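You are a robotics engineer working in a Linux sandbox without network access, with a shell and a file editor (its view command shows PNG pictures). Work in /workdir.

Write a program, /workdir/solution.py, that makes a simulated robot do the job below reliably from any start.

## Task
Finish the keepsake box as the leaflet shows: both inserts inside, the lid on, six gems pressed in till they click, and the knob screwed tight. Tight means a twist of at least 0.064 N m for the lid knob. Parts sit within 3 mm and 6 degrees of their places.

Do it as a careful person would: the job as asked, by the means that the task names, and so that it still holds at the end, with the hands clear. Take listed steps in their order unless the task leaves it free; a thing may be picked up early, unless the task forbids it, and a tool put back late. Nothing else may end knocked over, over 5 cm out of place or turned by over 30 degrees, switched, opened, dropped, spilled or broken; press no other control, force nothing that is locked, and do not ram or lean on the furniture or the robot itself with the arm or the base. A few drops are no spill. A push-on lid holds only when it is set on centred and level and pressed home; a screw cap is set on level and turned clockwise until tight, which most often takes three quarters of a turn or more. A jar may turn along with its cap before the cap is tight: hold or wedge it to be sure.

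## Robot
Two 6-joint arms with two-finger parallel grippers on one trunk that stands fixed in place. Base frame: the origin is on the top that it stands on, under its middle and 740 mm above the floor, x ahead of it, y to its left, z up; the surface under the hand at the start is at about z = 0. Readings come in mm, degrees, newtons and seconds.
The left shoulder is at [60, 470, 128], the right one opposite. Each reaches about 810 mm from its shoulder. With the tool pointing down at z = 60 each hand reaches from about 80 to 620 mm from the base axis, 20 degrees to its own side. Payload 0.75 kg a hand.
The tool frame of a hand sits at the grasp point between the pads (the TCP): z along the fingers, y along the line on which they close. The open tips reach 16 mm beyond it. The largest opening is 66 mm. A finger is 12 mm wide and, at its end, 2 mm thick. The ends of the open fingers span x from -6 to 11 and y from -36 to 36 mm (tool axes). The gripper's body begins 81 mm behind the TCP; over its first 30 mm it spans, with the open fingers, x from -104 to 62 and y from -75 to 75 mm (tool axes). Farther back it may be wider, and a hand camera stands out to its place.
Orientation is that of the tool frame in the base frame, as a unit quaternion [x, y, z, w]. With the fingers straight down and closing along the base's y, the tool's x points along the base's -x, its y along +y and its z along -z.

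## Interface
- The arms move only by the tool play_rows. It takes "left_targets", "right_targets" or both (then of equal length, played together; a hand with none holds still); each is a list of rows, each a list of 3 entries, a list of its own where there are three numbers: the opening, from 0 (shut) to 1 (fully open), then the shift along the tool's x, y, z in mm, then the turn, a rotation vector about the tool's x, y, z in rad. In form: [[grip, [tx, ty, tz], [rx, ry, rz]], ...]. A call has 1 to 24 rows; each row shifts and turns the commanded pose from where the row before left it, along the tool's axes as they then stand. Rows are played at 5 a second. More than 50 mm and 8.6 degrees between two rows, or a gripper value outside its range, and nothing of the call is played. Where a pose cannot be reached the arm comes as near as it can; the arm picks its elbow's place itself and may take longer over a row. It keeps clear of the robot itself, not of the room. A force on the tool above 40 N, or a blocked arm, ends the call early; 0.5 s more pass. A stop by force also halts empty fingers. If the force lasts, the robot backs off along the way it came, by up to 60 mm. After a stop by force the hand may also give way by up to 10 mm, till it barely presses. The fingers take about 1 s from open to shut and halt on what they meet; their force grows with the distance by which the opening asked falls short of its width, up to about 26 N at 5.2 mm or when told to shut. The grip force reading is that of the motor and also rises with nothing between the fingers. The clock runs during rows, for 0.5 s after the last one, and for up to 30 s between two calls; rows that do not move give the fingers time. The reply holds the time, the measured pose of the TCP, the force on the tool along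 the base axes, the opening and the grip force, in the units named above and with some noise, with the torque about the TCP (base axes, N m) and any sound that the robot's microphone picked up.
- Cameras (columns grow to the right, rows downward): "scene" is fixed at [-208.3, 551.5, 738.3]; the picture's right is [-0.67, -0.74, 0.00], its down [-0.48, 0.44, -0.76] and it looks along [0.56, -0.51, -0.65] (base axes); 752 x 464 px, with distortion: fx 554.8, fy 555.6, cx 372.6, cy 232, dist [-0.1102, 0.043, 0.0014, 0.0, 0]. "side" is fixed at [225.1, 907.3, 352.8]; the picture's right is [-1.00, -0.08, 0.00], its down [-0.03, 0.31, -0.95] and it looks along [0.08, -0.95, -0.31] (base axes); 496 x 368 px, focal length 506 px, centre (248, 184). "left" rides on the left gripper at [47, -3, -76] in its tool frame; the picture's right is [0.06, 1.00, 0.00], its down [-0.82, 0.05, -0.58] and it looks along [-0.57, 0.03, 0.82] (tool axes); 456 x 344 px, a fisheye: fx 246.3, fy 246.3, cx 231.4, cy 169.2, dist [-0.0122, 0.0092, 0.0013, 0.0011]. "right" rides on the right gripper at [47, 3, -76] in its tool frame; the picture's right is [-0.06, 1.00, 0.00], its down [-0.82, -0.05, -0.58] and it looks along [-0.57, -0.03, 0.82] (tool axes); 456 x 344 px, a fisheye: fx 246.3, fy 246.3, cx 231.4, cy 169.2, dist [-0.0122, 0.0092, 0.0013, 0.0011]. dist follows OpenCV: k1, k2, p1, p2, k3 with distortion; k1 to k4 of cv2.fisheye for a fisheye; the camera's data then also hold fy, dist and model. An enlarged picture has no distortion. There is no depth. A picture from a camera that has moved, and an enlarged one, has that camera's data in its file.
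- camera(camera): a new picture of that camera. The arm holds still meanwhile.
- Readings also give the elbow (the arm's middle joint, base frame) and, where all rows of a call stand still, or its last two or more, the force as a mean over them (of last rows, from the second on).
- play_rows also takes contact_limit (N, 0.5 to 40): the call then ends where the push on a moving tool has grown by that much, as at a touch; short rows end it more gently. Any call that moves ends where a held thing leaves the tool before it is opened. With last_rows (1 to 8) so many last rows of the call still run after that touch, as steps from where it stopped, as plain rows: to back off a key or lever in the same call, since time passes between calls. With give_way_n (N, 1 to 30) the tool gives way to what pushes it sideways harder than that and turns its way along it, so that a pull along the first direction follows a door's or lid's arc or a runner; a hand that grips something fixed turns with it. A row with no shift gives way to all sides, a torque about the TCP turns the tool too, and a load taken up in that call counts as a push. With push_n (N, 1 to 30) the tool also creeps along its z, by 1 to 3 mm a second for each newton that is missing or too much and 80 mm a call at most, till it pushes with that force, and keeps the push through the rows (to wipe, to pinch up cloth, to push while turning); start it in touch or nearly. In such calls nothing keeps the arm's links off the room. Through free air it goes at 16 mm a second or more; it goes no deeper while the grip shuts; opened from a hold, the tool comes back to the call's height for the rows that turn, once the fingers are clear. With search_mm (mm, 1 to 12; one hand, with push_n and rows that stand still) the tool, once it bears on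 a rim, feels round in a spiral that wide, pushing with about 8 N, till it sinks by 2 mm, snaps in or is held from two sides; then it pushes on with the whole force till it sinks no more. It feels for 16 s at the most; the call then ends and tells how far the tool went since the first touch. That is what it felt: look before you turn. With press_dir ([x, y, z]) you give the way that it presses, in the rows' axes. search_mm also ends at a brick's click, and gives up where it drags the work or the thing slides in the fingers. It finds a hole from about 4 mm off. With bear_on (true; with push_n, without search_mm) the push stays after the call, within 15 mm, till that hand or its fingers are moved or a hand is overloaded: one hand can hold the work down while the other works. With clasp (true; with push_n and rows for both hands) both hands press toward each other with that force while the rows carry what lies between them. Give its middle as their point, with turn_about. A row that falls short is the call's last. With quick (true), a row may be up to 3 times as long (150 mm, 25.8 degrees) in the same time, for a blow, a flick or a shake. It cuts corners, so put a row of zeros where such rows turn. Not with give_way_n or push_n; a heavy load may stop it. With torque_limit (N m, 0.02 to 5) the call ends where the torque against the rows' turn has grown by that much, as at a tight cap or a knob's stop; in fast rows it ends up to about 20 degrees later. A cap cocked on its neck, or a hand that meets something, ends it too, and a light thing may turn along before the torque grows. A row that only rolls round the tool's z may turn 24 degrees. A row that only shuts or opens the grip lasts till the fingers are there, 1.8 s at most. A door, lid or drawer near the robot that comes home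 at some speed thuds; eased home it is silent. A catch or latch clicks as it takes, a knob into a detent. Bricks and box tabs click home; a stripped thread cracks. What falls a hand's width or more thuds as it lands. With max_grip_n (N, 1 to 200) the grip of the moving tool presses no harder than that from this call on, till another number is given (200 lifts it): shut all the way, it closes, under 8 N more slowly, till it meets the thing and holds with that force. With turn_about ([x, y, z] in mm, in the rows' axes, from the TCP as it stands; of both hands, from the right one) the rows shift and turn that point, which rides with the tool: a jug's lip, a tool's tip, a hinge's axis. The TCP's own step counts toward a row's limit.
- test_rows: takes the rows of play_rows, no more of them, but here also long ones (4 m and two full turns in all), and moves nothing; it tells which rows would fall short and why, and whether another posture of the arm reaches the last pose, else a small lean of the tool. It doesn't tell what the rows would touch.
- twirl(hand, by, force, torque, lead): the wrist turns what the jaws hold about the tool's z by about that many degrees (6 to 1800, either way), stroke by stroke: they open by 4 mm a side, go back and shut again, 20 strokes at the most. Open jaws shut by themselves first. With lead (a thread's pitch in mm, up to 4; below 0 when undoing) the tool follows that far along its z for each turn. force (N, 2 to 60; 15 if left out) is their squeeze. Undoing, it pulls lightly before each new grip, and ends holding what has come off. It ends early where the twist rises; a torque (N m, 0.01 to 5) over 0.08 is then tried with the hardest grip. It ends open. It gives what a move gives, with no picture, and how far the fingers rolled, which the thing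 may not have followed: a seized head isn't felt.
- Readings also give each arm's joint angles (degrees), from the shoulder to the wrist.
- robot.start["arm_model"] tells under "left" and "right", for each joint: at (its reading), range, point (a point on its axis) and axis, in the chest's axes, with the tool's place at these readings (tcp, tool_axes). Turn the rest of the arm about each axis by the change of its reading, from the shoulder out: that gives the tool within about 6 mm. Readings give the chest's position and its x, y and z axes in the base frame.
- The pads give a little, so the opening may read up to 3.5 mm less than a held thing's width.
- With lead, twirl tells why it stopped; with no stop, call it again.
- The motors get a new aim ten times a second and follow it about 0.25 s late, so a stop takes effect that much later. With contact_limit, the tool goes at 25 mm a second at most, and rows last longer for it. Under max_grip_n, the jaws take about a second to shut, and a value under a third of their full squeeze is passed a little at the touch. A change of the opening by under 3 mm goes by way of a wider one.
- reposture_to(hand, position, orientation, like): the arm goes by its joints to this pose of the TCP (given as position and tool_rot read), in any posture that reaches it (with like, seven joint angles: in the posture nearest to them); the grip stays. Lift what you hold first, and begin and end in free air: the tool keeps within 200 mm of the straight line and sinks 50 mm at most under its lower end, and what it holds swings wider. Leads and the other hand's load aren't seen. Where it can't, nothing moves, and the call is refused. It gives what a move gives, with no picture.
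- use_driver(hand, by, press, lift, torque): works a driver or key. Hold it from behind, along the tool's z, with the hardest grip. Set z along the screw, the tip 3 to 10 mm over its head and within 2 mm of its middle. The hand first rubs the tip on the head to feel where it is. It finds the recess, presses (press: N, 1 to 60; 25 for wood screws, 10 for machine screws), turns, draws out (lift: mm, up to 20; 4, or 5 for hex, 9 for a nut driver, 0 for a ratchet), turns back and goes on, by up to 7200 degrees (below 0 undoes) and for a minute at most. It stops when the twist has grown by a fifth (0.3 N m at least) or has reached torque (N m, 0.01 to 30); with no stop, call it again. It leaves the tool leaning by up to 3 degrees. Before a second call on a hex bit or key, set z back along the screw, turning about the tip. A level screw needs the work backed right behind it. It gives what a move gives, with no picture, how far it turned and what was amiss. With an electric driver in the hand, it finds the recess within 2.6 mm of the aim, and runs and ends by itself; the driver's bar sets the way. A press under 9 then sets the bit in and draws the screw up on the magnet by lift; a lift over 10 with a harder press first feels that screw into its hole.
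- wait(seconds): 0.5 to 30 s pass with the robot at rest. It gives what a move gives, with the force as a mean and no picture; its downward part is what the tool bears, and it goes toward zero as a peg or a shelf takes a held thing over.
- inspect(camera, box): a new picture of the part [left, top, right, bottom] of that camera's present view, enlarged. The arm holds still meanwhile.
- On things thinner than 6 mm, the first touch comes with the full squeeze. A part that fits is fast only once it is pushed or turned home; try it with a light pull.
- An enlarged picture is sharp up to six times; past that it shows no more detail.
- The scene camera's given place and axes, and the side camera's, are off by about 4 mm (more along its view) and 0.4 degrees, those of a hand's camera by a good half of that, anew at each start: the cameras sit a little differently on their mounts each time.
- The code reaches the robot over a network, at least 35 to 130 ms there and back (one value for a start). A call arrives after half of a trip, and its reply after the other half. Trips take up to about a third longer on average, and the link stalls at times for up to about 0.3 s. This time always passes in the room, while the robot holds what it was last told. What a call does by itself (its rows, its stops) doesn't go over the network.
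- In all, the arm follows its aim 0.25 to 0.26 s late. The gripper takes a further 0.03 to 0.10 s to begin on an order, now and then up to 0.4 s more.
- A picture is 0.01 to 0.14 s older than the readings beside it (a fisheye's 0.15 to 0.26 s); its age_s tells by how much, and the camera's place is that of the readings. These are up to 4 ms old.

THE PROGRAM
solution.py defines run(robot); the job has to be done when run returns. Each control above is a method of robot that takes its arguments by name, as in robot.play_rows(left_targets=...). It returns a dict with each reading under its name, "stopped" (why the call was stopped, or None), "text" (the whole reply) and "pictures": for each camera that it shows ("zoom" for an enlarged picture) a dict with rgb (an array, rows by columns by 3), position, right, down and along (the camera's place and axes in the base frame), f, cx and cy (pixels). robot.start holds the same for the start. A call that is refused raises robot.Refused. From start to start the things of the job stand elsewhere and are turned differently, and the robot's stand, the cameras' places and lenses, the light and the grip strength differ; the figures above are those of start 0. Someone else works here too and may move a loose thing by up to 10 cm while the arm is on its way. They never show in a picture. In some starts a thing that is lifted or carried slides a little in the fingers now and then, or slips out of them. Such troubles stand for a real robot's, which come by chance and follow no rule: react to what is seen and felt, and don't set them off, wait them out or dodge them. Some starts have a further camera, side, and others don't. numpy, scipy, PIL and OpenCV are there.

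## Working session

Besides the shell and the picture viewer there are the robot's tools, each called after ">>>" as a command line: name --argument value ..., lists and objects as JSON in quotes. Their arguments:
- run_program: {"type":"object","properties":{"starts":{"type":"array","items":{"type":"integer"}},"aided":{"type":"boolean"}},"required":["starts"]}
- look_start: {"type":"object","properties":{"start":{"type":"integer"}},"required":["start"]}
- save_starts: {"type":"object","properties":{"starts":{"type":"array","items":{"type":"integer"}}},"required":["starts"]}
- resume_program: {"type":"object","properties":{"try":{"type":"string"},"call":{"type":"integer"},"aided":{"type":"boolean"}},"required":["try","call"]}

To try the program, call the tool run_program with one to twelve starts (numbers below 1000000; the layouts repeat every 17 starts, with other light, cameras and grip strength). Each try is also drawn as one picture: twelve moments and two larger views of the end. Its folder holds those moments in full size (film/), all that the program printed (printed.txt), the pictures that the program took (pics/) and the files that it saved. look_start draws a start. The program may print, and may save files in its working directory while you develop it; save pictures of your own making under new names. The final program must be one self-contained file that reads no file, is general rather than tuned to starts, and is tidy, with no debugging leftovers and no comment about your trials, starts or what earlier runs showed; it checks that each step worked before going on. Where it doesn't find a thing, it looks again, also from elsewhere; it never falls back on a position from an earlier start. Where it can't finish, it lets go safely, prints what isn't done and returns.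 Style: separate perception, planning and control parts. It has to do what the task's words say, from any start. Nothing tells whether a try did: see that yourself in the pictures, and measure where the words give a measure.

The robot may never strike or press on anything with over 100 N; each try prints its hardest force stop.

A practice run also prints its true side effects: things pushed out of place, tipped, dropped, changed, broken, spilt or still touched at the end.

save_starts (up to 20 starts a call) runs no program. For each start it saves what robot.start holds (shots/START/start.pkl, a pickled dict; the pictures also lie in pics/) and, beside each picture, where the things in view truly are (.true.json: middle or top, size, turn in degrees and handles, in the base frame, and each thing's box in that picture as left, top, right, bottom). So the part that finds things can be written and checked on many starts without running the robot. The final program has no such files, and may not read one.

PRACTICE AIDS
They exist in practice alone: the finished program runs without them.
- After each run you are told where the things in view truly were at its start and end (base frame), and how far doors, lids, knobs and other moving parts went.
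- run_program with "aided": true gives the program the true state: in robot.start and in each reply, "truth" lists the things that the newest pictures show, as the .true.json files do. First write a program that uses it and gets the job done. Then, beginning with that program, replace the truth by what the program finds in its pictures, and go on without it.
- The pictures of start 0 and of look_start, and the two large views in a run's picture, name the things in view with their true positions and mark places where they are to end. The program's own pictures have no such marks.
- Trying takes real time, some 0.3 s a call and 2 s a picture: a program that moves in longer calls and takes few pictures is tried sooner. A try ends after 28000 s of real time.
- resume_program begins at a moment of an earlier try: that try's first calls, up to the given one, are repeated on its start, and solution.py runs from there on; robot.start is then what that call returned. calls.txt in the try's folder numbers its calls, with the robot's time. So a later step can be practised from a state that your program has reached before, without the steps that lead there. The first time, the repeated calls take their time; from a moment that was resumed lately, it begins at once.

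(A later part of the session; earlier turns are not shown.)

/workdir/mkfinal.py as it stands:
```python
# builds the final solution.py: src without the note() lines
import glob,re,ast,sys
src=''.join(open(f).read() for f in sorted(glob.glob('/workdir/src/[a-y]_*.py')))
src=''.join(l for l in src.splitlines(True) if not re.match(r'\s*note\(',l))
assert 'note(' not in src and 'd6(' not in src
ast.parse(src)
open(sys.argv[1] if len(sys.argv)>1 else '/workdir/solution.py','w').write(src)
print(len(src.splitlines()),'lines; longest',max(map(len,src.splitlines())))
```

```bash
cd /workdir && cat src/p_job.py
```

```text
# ======================================================================================
# Control: looking, carrying and fitting
# ======================================================================================

KNOB_GRIP, KNOB_BEARING, KNOB_TWIST, KNOB_ROLL = 26.0, 12.0, 0.09, 160.0
# A gem's near wall mirrors the ground, so its outline lies this much too far from the hand's camera
GLOSS = {"oval gem": 0.8, "square gem": 0.4, "round gem": 0.8}


def refit(thing, views, spread, screens=(), axes=np.eye(3)):
    """Updates a thing's pose from new views; it is a setback if the thing isn't there."""
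    fit = (fit_outline if thing.kind.small else fit_long)(views, thing.shape, thing.place, spread, screens, axes)
    note("fit", thing.kind.name, fit.support, fit.weakest, fit.count, d6(fit.place, thing.place))
    if fit.support < thing.kind.least:
        raise Setback(f"the {thing.kind.name} isn't where it was")
    thing.place = fit.place
    return fit


class Worker:
    """Both arms and what they can do. One works at a time while the other is parked."""

    def __init__(self, robot):
        self.arms = [Arm(robot, "left"), Arm(robot, "right")]
        self.scene, self.surveys = Scene(), 0

    def park(self, arm):
        if not arm.parked:
            arm.move(*route(arm, park_pose(arm.side), self.scene.screens()))
            arm.parked = True

    def go(self, arm, tool, opening=None):
        self.park(self.arms[arm is self.arms[0]])
        arm.parked = False
        if opening is not None:
            arm.opening = opening
        arm.move(*route(arm, tool, self.scene.screens(arm.load and arm.load.part)))

    def survey(self):
        """Looks over the whole table with both hands and finds everything anew."""
        views, self.surveys = [], self.surveys + 1
        for arm in self.arms:
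            own = []
            for tool in survey_poses(arm.side, self.surveys - 1):
                if strain(arm, tool) is not None:
                    self.go(arm, tool, FULL_OPENING)
                    own.append(arm.look())
            if self.scene.work is None:
                calibrate_mount(arm.model, own)
            views += own
        self.scene.take_in(views)

    def examine(self, part):
        """Finds how a loose part lies: from above and, as a small one may be upside down, from the side."""
        screens = self.scene.screens(part) + self.scene.ground()[1:]
        arm, tool = top_vantage(self.arms, part, screens, self.scene.mishaps(part) - 1)
        self.go(arm, tool, FULL_OPENING)
        fits = self.scene.guesses(part, arm.look(part.points))
        scores, sides = np.array([fit.support for fit in fits]), []
        note("examine", part.kind.name, arm.side, scores, np.array([tilt_of(fit.place) for fit in fits]))
        if scores.max() < part.kind.least_clear:
            raise Setback(f"what was taken for the {part.kind.name} is something else, or lies upside down")
        scores[0] += 0.03
        while len(fits) > 1 and len(sides) < 3 and np.diff(np.sort(scores))[-1] < (0.15 if sides else 0.3):
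            part.place = fits[np.argmax(scores)].place
            vantage = side_vantage(self.arms, part, screens, sides)
            if vantage is None:
                break
            self.go(*vantage, FULL_OPENING)
            sides.append(vantage[0].look(part.points))
            scores += [side_support(part.kind, fit, sides[-1], screens) for fit in fits]
            note("side", vantage[0].side, scores)
        part.place = fits[np.argmax(scores)].place
        note("lies", part.middle, tilt_of(part.place), yaw_of(part.place))

    def pick(self, part, arm, grasp):
        """Takes a part, checks the fingers' opening, lifts it and sees how it sits in them."""
        doubt, rims = [depth_leeway(part.kind), *[leeway(part.place)] * 2], self.scene.rims()
        self.go(arm, above(arm, part.place @ grasp.hold, 45), grasp.opening)
        views = [arm.look(part.points)]
        refit(part, views, [4, 4, *doubt, 3], rims)
        arm.poise(part.place @ grasp.hold, 20, 2.0)
        views.append(arm.look(part.points))
        refit(part, views, [1.5, 1.5, *doubt, 2], rims)
        arm.poise(part.place @ grasp.hold, 20, 1.1)
        arm.lower(part.place @ grasp.hold, free=True)
        note("lowered", d6(arm.tool, part.place @ grasp.hold))
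        origin = arm.tool
        arm.grip(0, max_grip_n=200)
        note("gripped", arm.width, grasp.width)
        if not -4.5 < arm.width - grasp.width < 3:
            arm.grip(grasp.opening)
            raise Setback(f"the fingers missed the {part.kind.name}")
        arm.load = Load(part, grasp, inverse(part.place) @ origin, origin, arm.width)
        if part.kind.name.endswith("insert") and self.scene.over_work(part.place) and not self.comes_free(arm):
            arm.lower(origin)
            arm.let_go(grasp.opening)
            self.unwedge(part)
            raise Setback(f"the {part.kind.name} was wedged in the box")
        arm.rise(40)
        self.see_hold(arm, arm.look(part.points))

    def comes_free(self, arm):
        """Lifts an insert a little, and tells whether the box that it lies in stays behind."""
        box, part = self.scene.work, arm.load.part
        stood = fit_long([arm.look(box.points)], BOX, box.place, FAR_LOOK, [part.screen]).place
        arm.rise(20)
        view, lifted = arm.look(box.points), arm.tool @ inverse(arm.load.origin) @ stood
        fits = [fit_outline([view], BOX, place, [2, 2, 2, 2, 2, 1], [part.screen]) for place in (stood, lifted)]
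        stands = max(fits, key=lambda fit: fit.support).place
        note("free", fits[0].support, fits[1].support, d6(fits[0].place, stood), d6(fits[1].place, lifted), d6(lifted, stood))
        risen, fully = (apply(place @ inverse(stood), part.middle)[2] - part.middle[2] for place in (stands, lifted))
        return risen < fully / 2

    def see_hold(self, arm, view):
        """Sees how the load sits in the fingers, in which it may have slid or swung."""
        load = arm.load
        refit(load.part, [view], [2, 1, depth_leeway(load.part.kind), 1, 3, 1.5], axes=arm.tool)
        load.hold = inverse(load.part.place) @ arm.tool @ shift(-GLOSS.get(load.part.kind.name, 0), 0, 0)
        note("hold", d6(inverse(load.hold), inverse(load.grasp.hold)), arm.width)

    def set_down(self, arm, tool):
        """Lowers the load till it stands, with the tool at about this pose, and lets go."""
        self.go(arm, above(arm, tool, 30))
        arm.poise(tool, 18, 3.0)
        arm.lower(shift(0, 0, -3) @ tool)
        note("set down", d6(arm.tool, tool))
        arm.grip(arm.load.grasp.opening)
        arm.rise(45)

    def drag(self, part):
        """Draws a part that no hand can take away from what is in the way."""
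        arm, touch, way = plan_drag(self.arms, part, self.scene.screens(part))
        note("DRAG", part.kind.name, arm.side, way, touch[:3, 3])
        self.go(arm, above(arm, touch, 30), 3)
        arm.poise(touch, 18, 2.0)
        arm.lower(shift(0, 0, -5) @ touch)
        arm.draw(way, 5)
        note("drawn", d6(arm.tool, touch))
        arm.rise(45)
        part.place = shift(*(0.6 * way)) @ part.place

    def unwedge(self, part):
        """Works an insert that is wedged in the box downhill, and presses on its high end."""
        arm, touch, way = plan_unwedging(self.arms, part, self.scene)
        note("UNWEDGE", part.kind.name, arm.side, way, touch[:3, 3])
        self.go(arm, above(arm, touch, 45), 3)
        arm.poise(touch, 22, 2.0)
        arm.lower(shift(0, 0, -8) @ touch)
        arm.draw(way, 5)
        note("drawn", d6(arm.tool, touch))
        arm.press([8, 16, 22])
        arm.rise(70)

    def recover(self):
        """After a setback: a load goes back to where it came from, and the hands rise clear."""
        for arm in self.arms:
            if not arm.parked:
                arm.rise(max(100 - arm.tool[2, 3], 5))
                if arm.load:
                    self.set_down(arm, arm.load.origin)

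    def withdraw(self):
        """Lets go of any load and parks both hands."""
        for _ in range(3):
            try:
                self.recover()
                for arm in self.arms:
                    self.park(arm)
                return
            except Setback as setback:
                print(f"Clearing the hands: {setback}.")

    def install(self, step):
        """Fetches a part, by stopovers if it lies badly or far off, and sets it in its seat."""
        scene = self.scene
        parts = [part for part in scene.loose if part.kind is step.kind]
        if not parts:
            raise Setback(f"no loose {step.kind.name} is in sight")
        goal = scene.work.place @ step.seat
        distances = {part: np.linalg.norm((part.place - goal)[:2, 3]) for part in parts}
        in_the_way = [part for part in parts if step.gem and distances[part] < 16]
        part = min(in_the_way or parts, key=lambda part: (scene.mishaps(part), distances[part]))
        for _ in range(8):
            scene.awkward.append((part.kind, part.middle))
            self.examine(part)
            situation = self.arms, part, step, scene, scene.screens(part)
            plan = plan_fitting(*situation) or plan_shifting(*situation)
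            if plan is None and scene.over_work(part.place):
                return self.unwedge(part)
            if plan is None:
                self.drag(part)
                continue
            note("PLAN", step.label, plan.arm.side, plan.grasp.yaw, plan.grasp.lean, plan.final, plan.cost, plan.place[:3, 3], tilt_of(plan.place))
            seat = inverse(scene.work.place) @ plan.place
            views = [self.see_box(plan)] if plan.final and not part.kind.small else []
            self.pick(part, plan.arm, plan.grasp)
            scene.awkward.pop()
            if plan.final:
                return self.set_in(plan.arm, step, seat, views)
            self.set_down(plan.arm, plan.place @ plan.arm.load.hold)
        raise Setback(f"the {part.kind.name} won't lie so that it can be fitted")

    def entry(self, arm, step, seat, sunk=0.0):
        """The tool's pose at which its load has gone so far into its seat."""
        return self.scene.work.place @ shift(0, 0, step.entry - sunk) @ seat @ arm.load.hold

    def around(self, seat):
        return apply(self.scene.work.place @ shift(*seat[:3, 3]), [(x, y, 0) for x in (-32, 32) for y in (-20, 20)])

    def see_box(self, plan):
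        """Looks at the box with the hand that will bring a large part, which would hide much of it."""
        arm, box = plan.arm, self.scene.work
        self.scene.level_work()
        self.go(arm, box_vantage(arm, plan.place @ plan.grasp.hold, box), FULL_OPENING)
        view = arm.look(box.points)
        if refit(box, [view], FAR_LOOK).weakest < 0.25:
            raise Setback("the box isn't where it was")
        return view

    def see_work(self, arm, seat, views, spread):
        """Adds a view past the load to the others and updates the work's pose from them.

        How high a small load hangs is known only from the arm, so its seat is put at the height that the arm expects.
        """
        part, work = arm.load.part, self.scene.work
        view = arm.look(np.vstack([self.around(seat) if part.kind.small else work.points, part.points]))
        self.see_hold(arm, view)
        view.screens.append(part.screen)
        refit(work, views + [view], spread, self.scene.fitted_screens())
        if part.kind.small:
            work.place = view.slid(work.place @ seat, BOARD_TOP + LID_SEAT[2, 3] + LID_TOP) @ inverse(seat)

    def align(self, arm, step, seat, views):
        """Brings the load over its seat, looks at both, and lowers it till the two just meet."""
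        if views:
            self.go(arm, above(arm, self.entry(arm, step, seat), 20))
        else:
            self.scene.level_work()
            self.go(arm, above(arm, self.entry(arm, step, seat), 30))
            self.see_work(arm, seat, [], FAR_LOOK)
        arm.poise(self.entry(arm, step, seat), 16, 1.5)
        self.see_work(arm, seat, views, NEAR_LOOK)
        arm.poise(self.entry(arm, step, seat), 16, 0.7)
        arm.lower(self.entry(arm, step, seat))
        note("entry", d6(arm.tool, self.entry(arm, step, seat)))

    def sink(self, arm, home):
        """Lowers the load toward a pose. If it stays on a rim, it feels round for the way in."""
        if arm.lower(shift(0, 0, -2) @ home) - 2 > 3.4:
            note("down", d6(arm.tool, home))
            arm.feel_in(10)
        note("sunk", d6(arm.tool, home))
        if (arm.tool - home)[2, 3] > 4.2:
            raise Setback(f"the {arm.load.part.kind.name} doesn't go in")

    def set_in(self, arm, step, seat, views):
        """Lowers the load into its seat as far as the fingers allow, and lets go. views: earlier ones of the work."""
        name = step.kind.name
        if name.endswith("insert"):
            self.set_in_insert(arm, step, seat, views)
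        else:
            self.align(arm, step, seat, views)
            home = self.entry(arm, step, seat, step.depth)
            if step.gem:
                arm.lower(shift(0, 0, -2) @ home)
                note("down", d6(arm.tool, home))
            elif name == "lid":
                self.sink(arm, home)
                arm.press([10, 20])
            else:
                self.sink(arm, home)
                arm.screw(KNOB_ROLL, KNOB_BEARING, KNOB_TWIST)
        arm.let_go(arm.load.grasp.width + RELEASE_GAP)

    def set_in_insert(self, arm, step, seat, views):
        """An insert goes in over the low divider, well clear of the end wall, and then slides up to that wall."""
        inward, outward = (shift(mm * np.sign(seat[0, 3]), 0, 0) @ seat for mm in (-4, 3))
        self.align(arm, step, inward, views)
        self.sink(arm, self.entry(arm, step, inward, 6))
        arm.slide(self.entry(arm, step, outward, 5.5))
        arm.lower(self.entry(arm, step, outward, step.depth), free=True)
        note("down", d6(arm.tool, self.entry(arm, step, outward, step.depth)))

    def sits(self, step, roughly=False):
        """Sees from above and at a slant whether a part is in its seat."""
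        scene, views = self.scene, []
        scene.level_work()
        part = Thing(step.kind, scene.work.place @ step.seat)
        for arm, tool in seat_vantages(self.arms, part, scene.work, scene.screens()):
            self.go(arm, tool, FULL_OPENING)
            views.append(arm.look(self.around(step.seat) if step.kind.small else scene.work.points))
        return scene.seated(step, views, roughly)

    def reach_onto(self, step, hold, opening, roll=None):
        """Poises a hand over a part that is in its seat; returns the arm and the tool's pose for the hold."""
        scene, work = self.scene, self.scene.work
        scene.level_work()
        others = [scene.leaflet.screen] + scene.fitted_screens()
        arm, tool = plan_touch(self.arms, work.place @ step.seat, hold, others, roll)
        hold = inverse(work.place) @ tool
        self.go(arm, above(arm, tool, 35), opening)
        cover = [(step.kind.hull, work.place @ step.seat)] + scene.fitted_screens()
        refit(work, [arm.look(self.around(step.seat))], FAR_LOOK, cover)
        arm.poise(work.place @ hold, 20, 1.1)
        return arm, work.place @ hold

    @property
    def clicks(self):
        return sum(arm.clicks for arm in self.arms)

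    def press_gem(self, step):
        """Presses on a gem with the shut fingertips, harder and harder till it clicks."""
        clicks = self.clicks
        arm, touch = self.reach_onto(step, shift(0, 0, step.kind.high[2]) @ FINGERTIPS_DOWN, 3)
        arm.lower(shift(0, 0, -3) @ touch)
        arm.press([6, 12, 20, 28], lambda: self.clicks > clicks)
        note("tip press", d6(arm.tool, touch), self.clicks - clicks)
        arm.rise(35)

    def tighten(self, step):
        """Screws the knob down, with a new grip for each stroke, till it withstands the twist."""
        grasp = Grasp(step.kind, 0, 0, higher=2.5)
        for _ in range(6):
            arm, tool = self.reach_onto(step, grasp.hold, grasp.opening, -KNOB_ROLL)
            arm.lower(tool, free=True)
            note("at knob", d6(arm.tool, tool))
            arm.grip(0, max_grip_n=KNOB_GRIP)
            gripped = abs(arm.width - grasp.width) < 4
            note("gripped", arm.width, grasp.width)
            tight = gripped and arm.screw(KNOB_ROLL, KNOB_BEARING, KNOB_TWIST)
            note("stroke", arm.q[5], tight, d6(arm.tool, tool)[:3], arm.width)
            arm.grip(grasp.opening)
            arm.rise(40)
            if tight:
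                return
            if not gripped:
                raise Setback("the fingers missed the knob")
        raise Setback("the knob doesn't get tight")


# ======================================================================================
# The job
# ======================================================================================

ATTEMPTS = 12


def carry_out(worker, step, again=False):
    """Does one step, or sees to it again; after a setback it looks round and tries anew. Tells whether it is done.

    A gem that has twice been pressed without a click is taken out and set in anew.
    """
    scene, clicks, presses = worker.scene, worker.clicks, 0
    if again:
        scene.fitted.remove(step)
    for attempt in range(ATTEMPTS):
        try:
            if attempt or scene.work is None:
                worker.recover()
                worker.survey()
            if not ((attempt or again) and presses < 2 and worker.sits(step)):
                again, presses = False, 0
                worker.install(step)
                if worker.clicks <= clicks and not worker.sits(step, roughly=step.gem):
                    raise Setback(f"the {step.kind.name} isn't in its seat")
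            if step.gem and worker.clicks <= clicks:
                worker.press_gem(step)
                presses += 1
                if worker.clicks <= clicks and not again:
                    raise Setback("the gem doesn't click")
            if step.kind.name == "knob":
                worker.tighten(step)
            scene.add(step)
            return True
        except Setback as setback:
            print(f"Fitting {step.label}: {setback}.")
            note("SETBACK", step.label, setback)
    return False


def mend_gems(worker):
    """If a gem was heard to pop out, goes over them all till as many have clicked as were fitted."""
    gems = [step for step in worker.scene.fitted if step.gem]
    for step in gems:
        if worker.clicks < len(gems):
            carry_out(worker, step, again=True)


def run(robot):
    worker = Worker(robot)
    for step in STEPS:
        if not carry_out(worker, step) and not step.kind.small:
            break
        if step in STEPS[-2:]:
            mend_gems(worker)
    worker.withdraw()
    undone = [step.label for step in STEPS if step not in worker.scene.fitted]
    if worker.clicks < sum(step.gem for step in worker.scene.fitted):
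        undone.append("a gem that popped out again")
    print("Not done: " + ", ".join(undone) + "." if undone else "The keepsake box is finished.")
```

```bash
cd /workdir && export OMP_NUM_THREADS=1 && python3 mkfinal.py && python3 undef.py solution.py | grep -v "unused local"; awk 'length>126' solution.py; grep -n "note(\|d6\|truth" solution.py; wc solution.py; cp solution.py final_v44.py; rm -rf src_v44; cp -r src src_v44; python3 -c "import solution"
```

```text
2193 lines; longest 126
unused globals {'run'}
unused methods []
unused attrs set()
  2193  13634 111159 solution.py
```

>>> run_program --starts '[429,430,431,432,433,434,435,436,437,438,439,440]'

```text
start 429: the program ran to its end; ended at 1375 s after 537 calls; force stops 3, the hardest at 40 N; side effects: none; picture: runs/044_start429/film.png
truly, at the start (base frame, mm): ring insert middle [285.0, 319.0, 20.0], turned 148.0 degrees; earring insert middle [420.0, -400.0, 11.0], turned -49.0 degrees; keepsake box lid middle [269.0, 129.0, 20.0], turned 88.0 degrees; oval gem middle [292.0, 2.0, 14.0], turned 89.0 degrees; oval gem middle [227.0, -193.0, 14.0], turned 178.0 degrees; square gem middle [446.0, -67.0, 14.0], turned 139.0 degrees; square gem middle [205.0, 27.0, 14.0], turned 59.0 degrees; round gem middle [291.0, -394.0, 6.0], turned -90.0 degrees; round gem middle [259.0, -340.0, 6.0], turned 52.0 degrees; lid knob middle [219.0, -310.0, 22.0], turned -105.0 degrees; yellow oval gem middle [320.0, -173.0, 14.0], turned -70.0 degrees; keepsake box middle [370.0, 37.0, 28.0], turned -90.0 degrees; red square gem middle [265.0, -228.0, 14.0], turned -70.0 degrees; keepsake box project board middle [350.0, 37.0, 4.0], turned -90.0 degrees; keepsake box leaflet middle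 [605.0, 12.0, 133.0], turned -90.0 degrees
truly, at the end (base frame, mm): ring insert middle [375.0, 85.0, 26.0], turned 90.0 degrees; earring insert middle [375.0, -19.0, 37.0], turned 90.0 degrees; keepsake box lid middle [269.0, 129.0, 20.0], turned 88.0 degrees; oval gem middle [292.0, 2.0, 14.0], turned 89.0 degrees; oval gem middle [227.0, -193.0, 14.0], turned 178.0 degrees; square gem middle [446.0, -67.0, 14.0], turned 139.0 degrees; square gem middle [205.0, 27.0, 14.0], turned 59.0 degrees; round gem middle [291.0, -394.0, 6.0], turned -90.0 degrees; round gem middle [259.0, -340.0, 6.0], turned 52.0 degrees; lid knob middle [219.0, -310.0, 22.0], turned -105.0 degrees; red square gem middle [265.0, -228.0, 14.0], turned -70.0 degrees; pink t-shirt middle [326.0, 576.0, 32.0], its own corners (two of the hem, then the upper outer ends) [[241.0, 562.0, 2.0], [318.0, 580.0, 1.0], [374.0, 478.0, 1.0], [269.0, 650.0, 1.0]], the middle of its top edge [416.0, 549.0, 2.0], 20% lying open; yellow oval gem middle [320.0, -173.0, 14.0], turned -70.0 degrees; keepsake box project board middle [350.0, 37.0, 4.0], turned -90.0 degrees; keepsake box middle [375.0, 33.0, 28.0], turned -90.0 degrees
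Fitting the earring insert: the earring insert isn't in its seat.
Fitting the earring insert: the earring insert isn't in its seat.
Fitting the earring insert: what was taken for the earring insert is something else, or lies upside down.
Fitting the earring insert: the earring insert isn't in its seat.
Fitting the earring insert: what was taken for the earring insert is something else, or lies upside down.
Fitting the earring insert: what was taken for the earring insert is something else, or lies upside down.
Fitting the earring insert: the earring insert isn't in its seat.
Fitting the earring insert: what was taken for the earring insert is something else, or lies upside down.
Fitting the earring insert: what was taken for the earring insert is something else, or lies upside down.
Fitting the earring insert: the earring insert isn't in its seat.
Fitting the earring insert: what was taken for the earring insert is something else, or lies upside down.
Fitting the earring insert: what was taken for the earring insert is something else, or lies upside down.
Not done: the earring insert, the lid, the left oval gem, the right oval gem, the left square gem, the right square gem, the left round gem, the right round gem, the knob.

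start 430: the program ran to its end; ended at 1391 s after 583 calls; force stops 0; side effects: none; picture: runs/044_start430/film.png
truly, at the start (base frame, mm): ring insert middle [226.0, 63.0, 20.0], turned -74.0 degrees; earring insert middle [428.0, -386.0, 16.0], turned -2.0 degrees; keepsake box lid middle [433.0, 272.0, 20.0], turned 93.0 degrees; oval gem middle [275.0, -133.0, 14.0], turned -15.0 degrees; oval gem middle [243.0, -347.0, 14.0], turned -30.0 degrees; square gem middle [131.0, -57.0, 6.0], turned -3.0 degrees; square gem middle [432.0, 8.0, 14.0], turned 11.0 degrees; round gem middle [510.0, -293.0, 6.0], turned 135.0 degrees; round gem middle [556.0, -279.0, 6.0], turned 110.0 degrees; lid knob middle [417.0, -452.0, 14.0], turned -130.0 degrees; keepsake box middle [370.0, -13.0, 28.0], turned -90.0 degrees; keepsake box project board middle [350.0, -13.0, 4.0], turned -90.0 degrees; yellow oval gem middle [320.0, -223.0, 14.0], turned -70.0 degrees; red square gem middle [265.0, -278.0, 14.0], turned -70.0 degrees; keepsake box leaflet middle [602.0, 12.0, 133.0], turned -90.0 degrees
truly, at the end (base frame, mm): ring insert middle [373.0, 38.0, 26.0], turned -90.0 degrees; earring insert middle [372.0, -65.0, 25.0], turned 90.0 degrees; keepsake box lid middle [372.0, -13.0, 54.0], turned 90.0 degrees; oval gem middle [372.0, 23.0, 64.0], turned 90.0 degrees; oval gem middle [372.0, -49.0, 64.0], turned -91.0 degrees; square gem middle [372.0, -75.0, 64.0], turned 0.0 degrees; square gem middle [372.0, 49.0, 64.0], turned -90.0 degrees; round gem middle [373.0, 74.0, 64.0], turned -151.0 degrees; round gem middle [371.0, -100.0, 64.0], turned -121.0 degrees; lid knob middle [372.0, -13.0, 71.0], turned -71.0 degrees;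 red square gem middle [265.0, -278.0, 14.0], turned -70.0 degrees; pink t-shirt middle [326.0, 527.0, 32.0], its own corners (two of the hem, then the upper outer ends) [[240.0, 512.0, 2.0], [318.0, 531.0, 1.0], [374.0, 428.0, 1.0], [269.0, 600.0, 1.0]], the middle of its top edge [415.0, 499.0, 2.0], 20% lying open; yellow oval gem middle [320.0, -223.0, 14.0], turned -70.0 degrees
The keepsake box is finished.

start 431: the program ran to its end; ended at 1664 s after 680 calls; force stops 0; side effects: none; picture: runs/044_start431/film.png
truly, at the start (base frame, mm): ring insert middle [166.0, 253.0, 20.0], turned 69.0 degrees; earring insert middle [391.0, -307.0, 19.0], turned -73.0 degrees; keepsake box lid middle [316.0, 310.0, 20.0], turned 116.0 degrees; oval gem middle [140.0, 91.0, 8.0], turned -105.0 degrees; oval gem middle [99.0, -198.0, 6.0], turned 47.0 degrees; square gem middle [244.0, -359.0, 6.0], turned -11.0 degrees; square gem middle [333.0, -208.0, 14.0], turned -147.0 degrees; round gem middle [316.0, -103.0, 14.0], turned -60.0 degrees; round gem middle [218.0, -298.0, 14.0], turned 164.0 degrees; lid knob middle [167.0, -88.0, 22.0], turned 81.0 degrees; yellow oval gem middle [270.0, -173.0, 14.0], turned -70.0 degrees; keepsake box middle [320.0, 37.0, 28.0], turned -90.0 degrees; keepsake box project board middle [300.0, 37.0, 4.0], turned -90.0 degrees; red square gem middle [215.0, -228.0, 14.0], turned -70.0 degrees; keepsake box leaflet middle [554.0, 124.0, 133.0], turned -90.0 degrees
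truly, at the end (base frame, mm): ring insert middle [321.0, 89.0, 26.0], turned 91.0 degrees; earring insert middle [323.0, -14.0, 25.0], turned -90.0 degrees; keepsake box lid middle [322.0, 38.0, 54.0], turned 90.0 degrees; oval gem middle [322.0, 74.0, 64.0], turned -91.0 degrees; oval gem middle [322.0, 2.0, 64.0], turned -90.0 degrees; square gem middle [322.0, -24.0, 64.0], turned 90.0 degrees; square gem middle [322.0, 100.0, 64.0], turned 180.0 degrees; round gem middle [322.0, 125.0, 64.0], turned -173.0 degrees; round gem middle [322.0, -49.0, 64.0], turned -160.0 degrees; lid knob middle [322.0, 38.0, 71.0], turned 91.0 degrees; pink t-shirt middle [276.0, 576.0, 32.0], its own corners (two of the hem, then the upper outer ends) [[191.0, 562.0, 2.0], [268.0, 580.0, 1.0], [324.0, 478.0, 1.0], [219.0, 650.0, 1.0]], the middle of its top edge [366.0, 549.0, 2.0], 20% lying open; red square gem middle [215.0, -228.0, 14.0], turned -70.0 degrees; yellow oval gem middle [270.0, -173.0, 14.0], turned -70.0 degrees; keepsake box middle [322.0, 37.0, 28.0], turned -90.0 degrees; keepsake box project board middle [300.0, 37.0, 4.0], turned -90.0 degrees; keepsake box leaflet middle [554.0, 124.0, 133.0], turned -90.0 degrees
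The keepsake box is finished.

start 432: the program ran to its end; ended at 1470 s after 622 calls; force stops 0; side effects: none; picture: runs/044_start432/film.png
truly, at the start (base frame, mm): ring insert middle [206.0, 394.0, 20.0], turned 38.0 degrees; earring insert middle [188.0, -282.0, 18.0], turned -139.0 degrees; keepsake box lid middle [354.0, 370.0, 20.0], turned -77.0 degrees; oval gem middle [155.0, 43.0, 14.0], turned 65.0 degrees; oval gem middle [247.0, -22.0, 14.0], turned -111.0 degrees; square gem middle [171.0, -202.0, 14.0], turned -30.0 degrees; square gem middle [197.0, 167.0, 14.0], turned 166.0 degrees; round gem middle [444.0, -251.0, 14.0], turned -178.0 degrees; round gem middle [254.0, 55.0, 14.0], turned 19.0 degrees; lid knob middle [344.0, -151.0, 22.0], turned -166.0 degrees; pink t-shirt middle [276.0, 626.0, 32.0], its own corners (two of the hem, then the upper outer ends) [[191.0, 612.0, 2.0], [268.0, 630.0, 1.0], [324.0, 528.0, 1.0], [219.0, 700.0, 1.0]], the middle of its top edge [366.0, 599.0, 2.0], 20% lying open; red square gem middle [215.0, -178.0, 14.0], turned -70.0 degrees; yellow oval gem middle [270.0, -123.0, 14.0], turned -70.0 degrees
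truly, at the end (base frame, mm): ring insert middle [318.0, 144.0, 26.0], turned -93.0 degrees; earring insert middle [312.0, 41.0, 25.0], turned 87.0 degrees; keepsake box lid middle [314.0, 93.0, 54.0], turned -94.0 degrees; oval gem middle [312.0, 57.0, 64.0], turned 88.0 degrees; oval gem middle [317.0, 129.0, 64.0], turned -94.0 degrees; square gem middle [310.0, 31.0, 64.0], turned -4.0 degrees; square gem middle [318.0, 155.0, 64.0], turned 87.0 degrees; round gem middle [309.0, 6.0, 64.0], turned -136.0 degrees; round gem middle [320.0, 180.0, 64.0], turned -62.0 degrees; lid knob middle [314.0, 93.0, 71.0], turned 159.0 degrees; pink t-shirt middle [276.0, 626.0, 32.0], its own corners (two of the hem, then the upper outer ends) [[191.0, 612.0, 2.0], [268.0, 630.0, 1.0], [324.0, 528.0, 1.0], [219.0, 700.0, 1.0]], the middle of its top edge [366.0, 599.0, 2.0], 20% lying open; red square gem middle [215.0, -178.0, 14.0], turned -70.0 degrees; yellow oval gem middle [270.0, -123.0, 14.0], turned -70.0 degrees; keepsake box middle [314.0, 92.0, 28.0], turned -93.0 degrees; keepsake box project board middle [300.0, 87.0, 4.0], turned -90.0 degrees
Fitting the left square gem: the square gem isn't where it was.
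The keepsake box is finished.

start 433: the program ran to its end; ended at 1906 s after 772 calls; force stops 0; side effects: none; picture: runs/044_start433/film.png
truly, at the start (base frame, mm): ring insert middle [403.0, 74.0, 20.0], turned -110.0 degrees; earring insert middle [152.0, -50.0, 19.0], turned -86.0 degrees; keepsake box lid middle [234.0, 360.0, 20.0], turned -88.0 degrees; oval gem middle [354.0, -190.0, 14.0], turned -77.0 degrees; oval gem middle [351.0, -62.0, 14.0], turned -154.0 degrees; square gem middle [409.0, -250.0, 14.0], turned -13.0 degrees; square gem middle [197.0, 107.0, 14.0], turned -179.0 degrees; round gem middle [208.0, -258.0, 14.0], turned 72.0 degrees; round gem middle [351.0, -299.0, 6.0], turned -11.0 degrees; lid knob middle [409.0, -81.0, 22.0], turned 69.0 degrees; keepsake box middle [320.0, 87.0, 28.0], turned -90.0 degrees; yellow oval gem middle [270.0, -123.0, 14.0], turned -70.0 degrees; keepsake box project board middle [300.0, 87.0, 4.0], turned -90.0 degrees; red square gem middle [215.0, -178.0, 14.0], turned -70.0 degrees; keepsake box leaflet middle [553.0, 87.0, 133.0], turned -89.0 degrees
truly, at the end (base frame, mm): ring insert middle [320.0, 136.0, 26.0], turned -91.0 degrees; earring insert middle [318.0, 33.0, 25.0], turned 89.0 degrees; keepsake box lid middle [319.0, 85.0, 54.0], turned -91.0 degrees; oval gem middle [319.0, 49.0, 64.0], turned 88.0 degrees; oval gem middle [320.0, 121.0, 64.0], turned -92.0 degrees; square gem middle [319.0, 23.0, 64.0], turned -91.0 degrees; square gem middle [320.0, 147.0, 64.0], turned 179.0 degrees; round gem middle [320.0, 172.0, 64.0], turned 58.0 degrees; round gem middle [318.0, -2.0, 64.0], turned -38.0 degrees; lid knob middle [319.0, 85.0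, 71.0], turned 34.0 degrees; pink t-shirt middle [276.0, 627.0, 32.0], its own corners (two of the hem, then the upper outer ends) [[190.0, 612.0, 2.0], [267.0, 631.0, 1.0], [324.0, 528.0, 1.0], [219.0, 700.0, 1.0]], the middle of its top edge [365.0, 599.0, 2.0], 20% lying open; red square gem middle [215.0, -178.0, 14.0], turned -70.0 degrees; yellow oval gem middle [270.0, -123.0, 14.0], turned -70.0 degrees; keepsake box middle [320.0, 85.0, 28.0], turned -91.0 degrees; keepsake box project board middle [300.0, 87.0, 4.0], turned -90.0 degrees
Fitting the lid: the lid slipped out of the fingers.
Fitting the lid: the lid isn't where it was.
Fitting the right round gem: the round gem isn't where it was.
The keepsake box is finished.

start 434: the program ran to its end; ended at 1835 s after 752 calls; force stops 0; side effects: none; picture: runs/044_start434/film.png
truly, at the start (base frame, mm): ring insert middle [289.0, 309.0, 20.0], turned 59.0 degrees; earring insert middle [447.0, -366.0, 19.0], turned 90.0 degrees; keepsake box lid middle [402.0, 254.0, 20.0], turned 87.0 degrees; oval gem middle [268.0, -379.0, 12.0], turned 15.0 degrees; oval gem middle [268.0, -149.0, 14.0], turned -122.0 degrees; square gem middle [208.0, -247.0, 14.0], turned 27.0 degrees; square gem middle [531.0, -314.0, 6.0], turned -137.0 degrees; round gem middle [447.0, -43.0, 14.0], turned 52.0 degrees; round gem middle [153.0, -212.0, 6.0], turned 106.0 degrees; lid knob middle [313.0, -104.0, 22.0], turned 88.0 degrees; yellow oval gem middle [320.0, -223.0, 14.0], turned -70.0 degrees; keepsake box middle [370.0, -13.0, 28.0], turned -90.0 degrees; red square gem middle [265.0, -278.0, 14.0], turned -70.0 degrees; keepsake box project board middle [350.0, -13.0, 4.0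], turned -90.0 degrees; keepsake box leaflet middle [605.0, -14.0, 133.0], turned -89.0 degrees
truly, at the end (base frame, mm): ring insert middle [371.0, 37.0, 26.0], turned 89.0 degrees; earring insert middle [369.0, -66.0, 25.0], turned 89.0 degrees; keepsake box lid middle [370.0, -14.0, 54.0], turned 89.0 degrees; oval gem middle [370.0, -50.0, 64.0], turned 87.0 degrees; oval gem middle [371.0, 22.0, 64.0], turned 88.0 degrees; square gem middle [372.0, 48.0, 64.0], turned 0.0 degrees; square gem middle [369.0, -76.0, 64.0], turned 90.0 degrees; round gem middle [372.0, 73.0, 64.0], turned -10.0 degrees; round gem middle [369.0, -101.0, 64.0], turned 102.0 degrees; lid knob middle [370.0, -14.0, 71.0], turned 146.0 degrees; red square gem middle [265.0, -278.0, 14.0], turned -70.0 degrees; pink t-shirt middle [326.0, 527.0, 32.0], its own corners (two of the hem, then the upper outer ends) [[240.0, 512.0, 2.0], [318.0, 531.0, 1.0], [374.0, 428.0, 1.0], [269.0, 600.0, 1.0]], the middle of its top edge [415.0, 499.0, 2.0], 20% lying open; yellow oval gem middle [320.0, -223.0, 14.0], turned -70.0 degrees
Fitting the left oval gem: the oval gem isn't where it was.
The keepsake box is finished.

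start 435: the program ran to its end; ended at 1753 s after 720 calls; force stops 0; side effects: none; picture: runs/044_start435/film.png
truly, at the start (base frame, mm): ring insert middle [182.0, 256.0, 20.0], turned 105.0 degrees; earring insert middle [402.0, 15.0, 19.0], turned -97.0 degrees; keepsake box lid middle [302.0, 386.0, 20.0], turned 88.0 degrees; oval gem middle [316.0, -269.0, 14.0], turned -3.0 degrees; oval gem middle [160.0, -168.0, 14.0], turned 2.0 degrees; square gem middle [396.0, -130.0, 14.0], turned -47.0 degrees; square gem middle [265.0, -188.0, 14.0], turned 70.0 degrees; round gem middle [294.0, -346.0, 6.0], turned 23.0 degrees; round gem middle [171.0, 99.0, 14.0], turned -83.0 degrees; lid knob middle [446.0, -271.0, 22.0], turned 152.0 degrees; keepsake box middle [320.0, 87.0, 28.0], turned -90.0 degrees; keepsake box project board middle [300.0, 87.0, 4.0], turned -90.0 degrees; yellow oval gem middle [270.0, -123.0, 14.0], turned -70.0 degrees; red square gem middle [215.0, -178.0, 14.0], turned -70.0 degrees; keepsake box leaflet middle [559.0, 72.0, 133.0], turned -91.0 degrees
truly, at the end (base frame, mm): ring insert middle [326.0, 141.0, 26.0], turned 89.0 degrees; earring insert middle [325.0, 39.0, 25.0], turned -91.0 degrees; keepsake box lid middle [325.0, 91.0, 54.0], turned 89.0 degrees; oval gem middle [324.0, 55.0, 64.0], turned -90.0 degrees; oval gem middle [325.0, 127.0, 64.0], turned -91.0 degrees; square gem middle [326.0, 153.0, 64.0], turned 89.0 degrees; square gem middle [324.0, 29.0, 64.0], turned -1.0 degrees; round gem middle [324.0, 4.0, 64.0], turned 80.0 degrees; round gem middle [326.0, 178.0, 64.0], turned -85.0 degrees; lid knob middle [325.0, 91.0, 71.0], turned 97.0 degrees; pink t-shirt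 middle [276.0, 626.0, 32.0], its own corners (two of the hem, then the upper outer ends) [[191.0, 612.0, 2.0], [268.0, 630.0, 1.0], [324.0, 528.0, 1.0], [219.0, 700.0, 1.0]], the middle of its top edge [366.0, 599.0, 2.0], 20% lying open; red square gem middle [215.0, -178.0, 14.0], turned -70.0 degrees; yellow oval gem middle [270.0, -123.0, 14.0], turned -70.0 degrees; keepsake box middle [325.0, 90.0, 28.0], turned -91.0 degrees; keepsake box project board middle [300.0, 87.0, 4.0], turned -90.0 degrees
Fitting the left oval gem: the fingers missed the oval gem.
The keepsake box is finished.

start 436: the program ran to its end; ended at 1619 s after 674 calls; force stops 0; side effects: none; picture: runs/044_start436/film.png
truly, at the start (base frame, mm): ring insert middle [278.0, 195.0, 20.0], turned -28.0 degrees; earring insert middle [289.0, -393.0, 19.0], turned 171.0 degrees; keepsake box lid middle [475.0, 248.0, 20.0], turned 177.0 degrees; oval gem middle [526.0, -394.0, 6.0], turned 155.0 degrees; oval gem middle [411.0, -211.0, 14.0], turned -35.0 degrees; square gem middle [219.0, -218.0, 14.0], turned -106.0 degrees; square gem middle [449.0, -45.0, 14.0], turned 26.0 degrees; round gem middle [332.0, -490.0, 6.0], turned -28.0 degrees; round gem middle [455.0, -208.0, 14.0], turned -33.0 degrees; lid knob middle [172.0, -231.0, 14.0], turned -162.0 degrees; yellow oval gem middle [320.0, -273.0, 14.0], turned -70.0 degrees; keepsake box middle [370.0, -63.0, 28.0], turned -90.0 degrees; keepsake box project board middle [350.0, -63.0, 4.0], turned -90.0 degrees; red square gem middle [265.0, -328.0, 14.0], turned -70.0 degrees; keepsake box leaflet middle [608.0, -48.0, 133.0], turned -89.0 degrees; pink t-shirt middle [326.0, 477.0, 32.0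], its own corners (two of the hem, then the upper outer ends) [[240.0, 462.0, 2.0], [318.0, 481.0, 1.0], [374.0, 378.0, 1.0], [269.0, 550.0, 1.0]], the middle of its top edge [415.0, 449.0, 2.0], 20% lying open
truly, at the end (base frame, mm): ring insert middle [369.0, -6.0, 26.0], turned -91.0 degrees; earring insert middle [368.0, -110.0, 25.0], turned -90.0 degrees; keepsake box lid middle [369.0, -58.0, 54.0], turned 90.0 degrees; oval gem middle [369.0, -94.0, 64.0], turned -93.0 degrees; oval gem middle [369.0, -22.0, 64.0], turned 88.0 degrees; square gem middle [368.0, -120.0, 64.0], turned -90.0 degrees; square gem middle [369.0, 4.0, 64.0], turned -180.0 degrees; round gem middle [368.0, -145.0, 64.0], turned 46.0 degrees; round gem middle [369.0, 29.0, 64.0], turned -93.0 degrees; lid knob middle [369.0, -58.0, 71.0], turned -146.0 degrees; red square gem middle [265.0, -328.0, 14.0], turned -70.0 degrees; pink t-shirt middle [326.0, 477.0, 32.0], its own corners (two of the hem, then the upper outer ends) [[240.0, 462.0, 2.0], [318.0, 481.0, 1.0], [374.0, 378.0, 1.0], [269.0, 550.0, 1.0]], the middle of its top edge [415.0, 449.0, 2.0], 20% lying open; yellow oval gem middle [320.0, -273.0, 14.0], turned -70.0 degrees; keepsake box project board middle [350.0, -63.0, 4.0], turned -90.0 degrees; keepsake box middle [369.0, -58.0, 28.0], turned -90.0 degrees
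The keepsake box is finished.

start 437: the program ran to its end; ended at 1511 s after 633 calls; force stops 0; side effects: none; picture: runs/044_start437/film.png
truly, at the start (base frame, mm): ring insert middle [167.0, 309.0, 20.0], turned 57.0 degrees; earring insert middle [230.0, -280.0, 18.0], turned -10.0 degrees; keepsake box lid middle [400.0, 263.0, 20.0], turned -87.0 degrees; oval gem middle [309.0, 249.0, 14.0], turned 93.0 degrees; oval gem middle [409.0, -84.0, 14.0], turned -84.0 degrees; square gem middle [271.0, -194.0, 14.0], turned 61.0 degrees; square gem middle [184.0, -102.0, 14.0], turned 21.0 degrees; round gem middle [316.0, -54.0, 14.0], turned 162.0 degrees; round gem middle [173.0, -201.0, 14.0], turned 38.0 degrees; lid knob middle [397.0, -133.0, 22.0], turned 111.0 degrees; yellow oval gem middle [270.0, -123.0, 14.0], turned -70.0 degrees; red square gem middle [215.0, -178.0, 14.0], turned -70.0 degrees; keepsake box middle [320.0, 87.0, 28.0], turned -90.0 degrees; keepsake box project board middle [300.0, 87.0, 4.0], turned -90.0 degrees; keepsake box leaflet middle [550.0, 87.0, 133.0], turned -90.0 degrees
truly, at the end (base frame, mm): ring insert middle [316.0, 139.0, 26.0], turned 90.0 degrees; earring insert middle [317.0, 37.0, 25.0], turned -90.0 degrees; keepsake box lid middle [316.0, 88.0, 54.0], turned -91.0 degrees; oval gem middle [316.0, 124.0, 64.0], turned 91.0 degrees; oval gem middle [316.0, 52.0, 64.0], turned -90.0 degrees; square gem middle [315.0, 26.0, 64.0], turned -90.0 degrees; square gem middle [317.0, 150.0, 64.0], turned -90.0 degrees; round gem middle [317.0, 175.0, 64.0], turned -2.0 degrees; round gem middle [315.0, 1.0, 64.0], turned 56.0 degrees; lid knob middle [316.0, 88.0, 71.0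], turned 59.0 degrees; pink t-shirt middle [276.0, 627.0, 32.0], its own corners (two of the hem, then the upper outer ends) [[190.0, 612.0, 2.0], [267.0, 631.0, 1.0], [324.0, 528.0, 1.0], [219.0, 700.0, 1.0]], the middle of its top edge [365.0, 599.0, 2.0], 20% lying open; red square gem middle [215.0, -178.0, 14.0], turned -70.0 degrees; yellow oval gem middle [270.0, -123.0, 14.0], turned -70.0 degrees; keepsake box middle [316.0, 88.0, 28.0], turned -90.0 degrees; keepsake box project board middle [300.0, 87.0, 4.0], turned -90.0 degrees
Fitting the right round gem: the round gem isn't where it was.
The keepsake box is finished.

start 438: the program ran to its end; ended at 1833 s after 754 calls; force stops 0; side effects: none; picture: runs/044_start438/film.png
truly, at the start (base frame, mm): ring insert middle [198.0, 15.0, 20.0], turned -151.0 degrees; earring insert middle [198.0, -284.0, 18.0], turned 103.0 degrees; keepsake box lid middle [214.0, 230.0, 20.0], turned 80.0 degrees; oval gem middle [417.0, 185.0, 14.0], turned -43.0 degrees; oval gem middle [421.0, -128.0, 14.0], turned 116.0 degrees; square gem middle [369.0, -170.0, 14.0], turned 6.0 degrees; square gem middle [128.0, -184.0, 6.0], turned -21.0 degrees; round gem middle [206.0, -57.0, 14.0], turned 34.0 degrees; round gem middle [444.0, -162.0, 14.0], turned -84.0 degrees; lid knob middle [307.0, -331.0, 14.0], turned 107.0 degrees; keepsake box middle [320.0, 87.0, 28.0], turned -90.0 degrees; keepsake box project board middle [300.0, 87.0, 4.0], turned -90.0 degrees; yellow oval gem middle [270.0, -123.0, 14.0], turned -70.0 degrees; keepsake box leaflet middle [559.0, 95.0, 133.0], turned -91.0 degrees; red square gem middle [215.0, -178.0, 14.0], turned -70.0 degrees
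truly, at the end (base frame, mm): ring insert middle [325.0, 137.0, 26.0], turned -90.0 degrees; earring insert middle [324.0, 33.0, 25.0], turned -90.0 degrees; keepsake box lid middle [325.0, 86.0, 54.0], turned 90.0 degrees; oval gem middle [325.0, 122.0, 64.0], turned -89.0 degrees; oval gem middle [324.0, 50.0, 64.0], turned 91.0 degrees; square gem middle [325.0, 148.0, 64.0], turned -91.0 degrees; square gem middle [324.0, 24.0, 64.0], turned -90.0 degrees; round gem middle [325.0, 173.0, 64.0], turned -68.0 degrees; round gem middle [324.0, -1.0, 64.0], turned -89.0 degrees; lid knob middle [325.0, 86.0, 71.0], turned 92.0 degrees; pink t-shirt middle [276.0, 627.0, 32.0], its own corners (two of the hem, then the upper outer ends) [[190.0, 612.0, 2.0], [267.0, 631.0, 1.0], [324.0, 528.0, 1.0], [219.0, 700.0, 1.0]], the middle of its top edge [365.0, 599.0, 2.0], 20% lying open; red square gem middle [215.0, -178.0, 14.0], turned -70.0 degrees; yellow oval gem middle [270.0, -123.0, 14.0], turned -70.0 degrees; keepsake box middle [325.0, 85.0, 28.0], turned -90.0 degrees; keepsake box project board middle [300.0, 87.0, 4.0], turned -90.0 degrees
Fitting the right square gem: the square gem isn't where it was.
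Fitting the right square gem: the square gem isn't where it was.
The keepsake box is finished.

start 439: the program ran to its end; ended at 2148 s after 872 calls; force stops 0; side effects: none; picture: runs/044_start439/film.png
truly, at the start (base frame, mm): ring insert middle [246.0, 221.0, 20.0], turned -60.0 degrees; earring insert middle [286.0, 49.0, 19.0], turned 73.0 degrees; keepsake box lid middle [332.0, 353.0, 20.0], turned 176.0 degrees; oval gem middle [455.0, -72.0, 14.0], turned 64.0 degrees; oval gem middle [301.0, -261.0, 14.0], turned -79.0 degrees; square gem middle [189.0, -337.0, 6.0], turned -107.0 degrees; square gem middle [458.0, -116.0, 14.0], turned -133.0 degrees; round gem middle [174.0, -22.0, 6.0], turned 103.0 degrees; round gem middle [416.0, -382.0, 6.0], turned 117.0 degrees; lid knob middle [224.0, -217.0, 22.0], turned -86.0 degrees; keepsake box middle [370.0, 37.0, 28.0], turned -90.0 degrees; keepsake box project board middle [350.0, 37.0, 4.0], turned -90.0 degrees; yellow oval gem middle [320.0, -173.0, 14.0], turned -70.0 degrees; red square gem middle [265.0, -228.0, 14.0], turned -70.0 degrees; keepsake box leaflet middle [600.0, 37.0, 133.0], turned -90.0 degrees
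truly, at the end (base frame, mm): ring insert middle [366.0, 90.0, 26.0], turned -91.0 degrees; earring insert middle [365.0, -13.0, 25.0], turned 89.0 degrees; keepsake box lid middle [366.0, 40.0, 54.0], turned 89.0 degrees; oval gem middle [366.0, 76.0, 64.0], turned 89.0 degrees; oval gem middle [365.0, 4.0, 64.0], turned 90.0 degrees; square gem middle [364.0, -22.0, 64.0], turned -91.0 degrees; square gem middle [367.0, 102.0, 64.0], turned 178.0 degrees; round gem middle [367.0, 127.0, 64.0], turned -33.0 degrees; round gem middle [364.0, -47.0, 64.0], turned 179.0 degrees; lid knob middle [366.0, 40.0, 71.0], turned -149.0 degrees; red square gem middle [265.0, -228.0, 14.0], turned -70.0 degrees; pink t-shirt middle [326.0, 576.0, 32.0], its own corners (two of the hem, then the upper outer ends) [[241.0, 562.0, 2.0], [318.0, 580.0, 1.0], [374.0, 478.0, 1.0], [269.0, 650.0, 1.0]], the middle of its top edge [416.0, 549.0, 2.0], 20% lying open; yellow oval gem middle [320.0, -173.0, 14.0], turned -70.0 degrees; keepsake box middle [366.0, 39.0, 28.0], turned -91.0 degrees; keepsake box project board middle [350.0, 37.0, 4.0], turned -90.0 degrees
Fitting the lid: the lid slipped out of the fingers.
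Fitting the lid: the lid isn't in its seat.
The keepsake box is finished.

start 440: the program ran to its end; ended at 1289 s after 547 calls; force stops 0; side effects: none; picture: runs/044_start440/film.png
truly, at the start (base frame, mm): ring insert middle [265.0, 349.0, 20.0], turned 88.0 degrees; earring insert middle [299.0, -256.0, 19.0], turned 25.0 degrees; keepsake box lid middle [386.0, 327.0, 20.0], turned -94.0 degrees; oval gem middle [180.0, -32.0, 14.0], turned 140.0 degrees; oval gem middle [158.0, -314.0, 6.0], turned 40.0 degrees; square gem middle [422.0, 58.0, 14.0], turned 83.0 degrees; square gem middle [232.0, 121.0, 14.0], turned -74.0 degrees; round gem middle [372.0, 164.0, 14.0], turned -167.0 degrees; round gem middle [223.0, -5.0, 14.0], turned -137.0 degrees; lid knob middle [423.0, 23.0, 22.0], turned -5.0 degrees; yellow oval gem middle [270.0, -123.0, 14.0], turned -70.0 degrees; keepsake box middle [320.0, 87.0, 28.0], turned -90.0 degrees; keepsake box leaflet middle [561.0, 39.0, 133.0], turned -89.0 degrees; keepsake box project board middle [300.0, 87.0, 4.0], turned -90.0 degrees; red square gem middle [215.0, -178.0, 14.0], turned -70.0 degrees; pink t-shirt middle [276.0, 626.0, 32.0], its own corners (two of the hem, then the upper outer ends) [[191.0, 612.0, 2.0], [268.0, 630.0, 1.0], [324.0, 528.0, 1.0], [219.0, 700.0, 1.0]], the middle of its top edge [366.0, 599.0, 2.0], 20% lying open
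truly, at the end (base frame, mm): ring insert middle [318.0, 139.0, 26.0], turned 90.0 degrees; earring insert middle [317.0, 36.0, 25.0], turned 90.0 degrees; keepsake box lid middle [317.0, 87.0, 54.0], turned -90.0 degrees; oval gem middle [317.0, 123.0, 64.0], turned -90.0 degrees; oval gem middle [317.0, 51.0, 64.0], turned 88.0 degrees; square gem middle [317.0, 25.0, 64.0], turned 90.0 degrees; square gem middle [317.0, 149.0, 64.0], turned -91.0 degrees; round gem middle [317.0, 174.0, 64.0], turned 117.0 degrees; round gem middle [316.0, 0.0, 64.0], turned -133.0 degrees; lid knob middle [317.0, 87.0, 71.0], turned -6.0 degrees; pink t-shirt middle [276.0, 626.0, 32.0], its own corners (two of the hem, then the upper outer ends) [[191.0, 612.0, 2.0], [268.0, 630.0, 1.0], [324.0, 528.0, 1.0], [219.0, 700.0, 1.0]], the middle of its top edge [366.0, 599.0, 2.0], 20% lying open; red square gem middle [215.0, -178.0, 14.0], turned -70.0 degrees; yellow oval gem middle [270.0, -123.0, 14.0], turned -70.0 degrees; keepsake box middle [317.0, 87.0, 28.0], turned -90.0 degrees; keepsake box project board middle [300.0, 87.0, 4.0], turned -90.0 degrees
The keepsake box is finished.
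```

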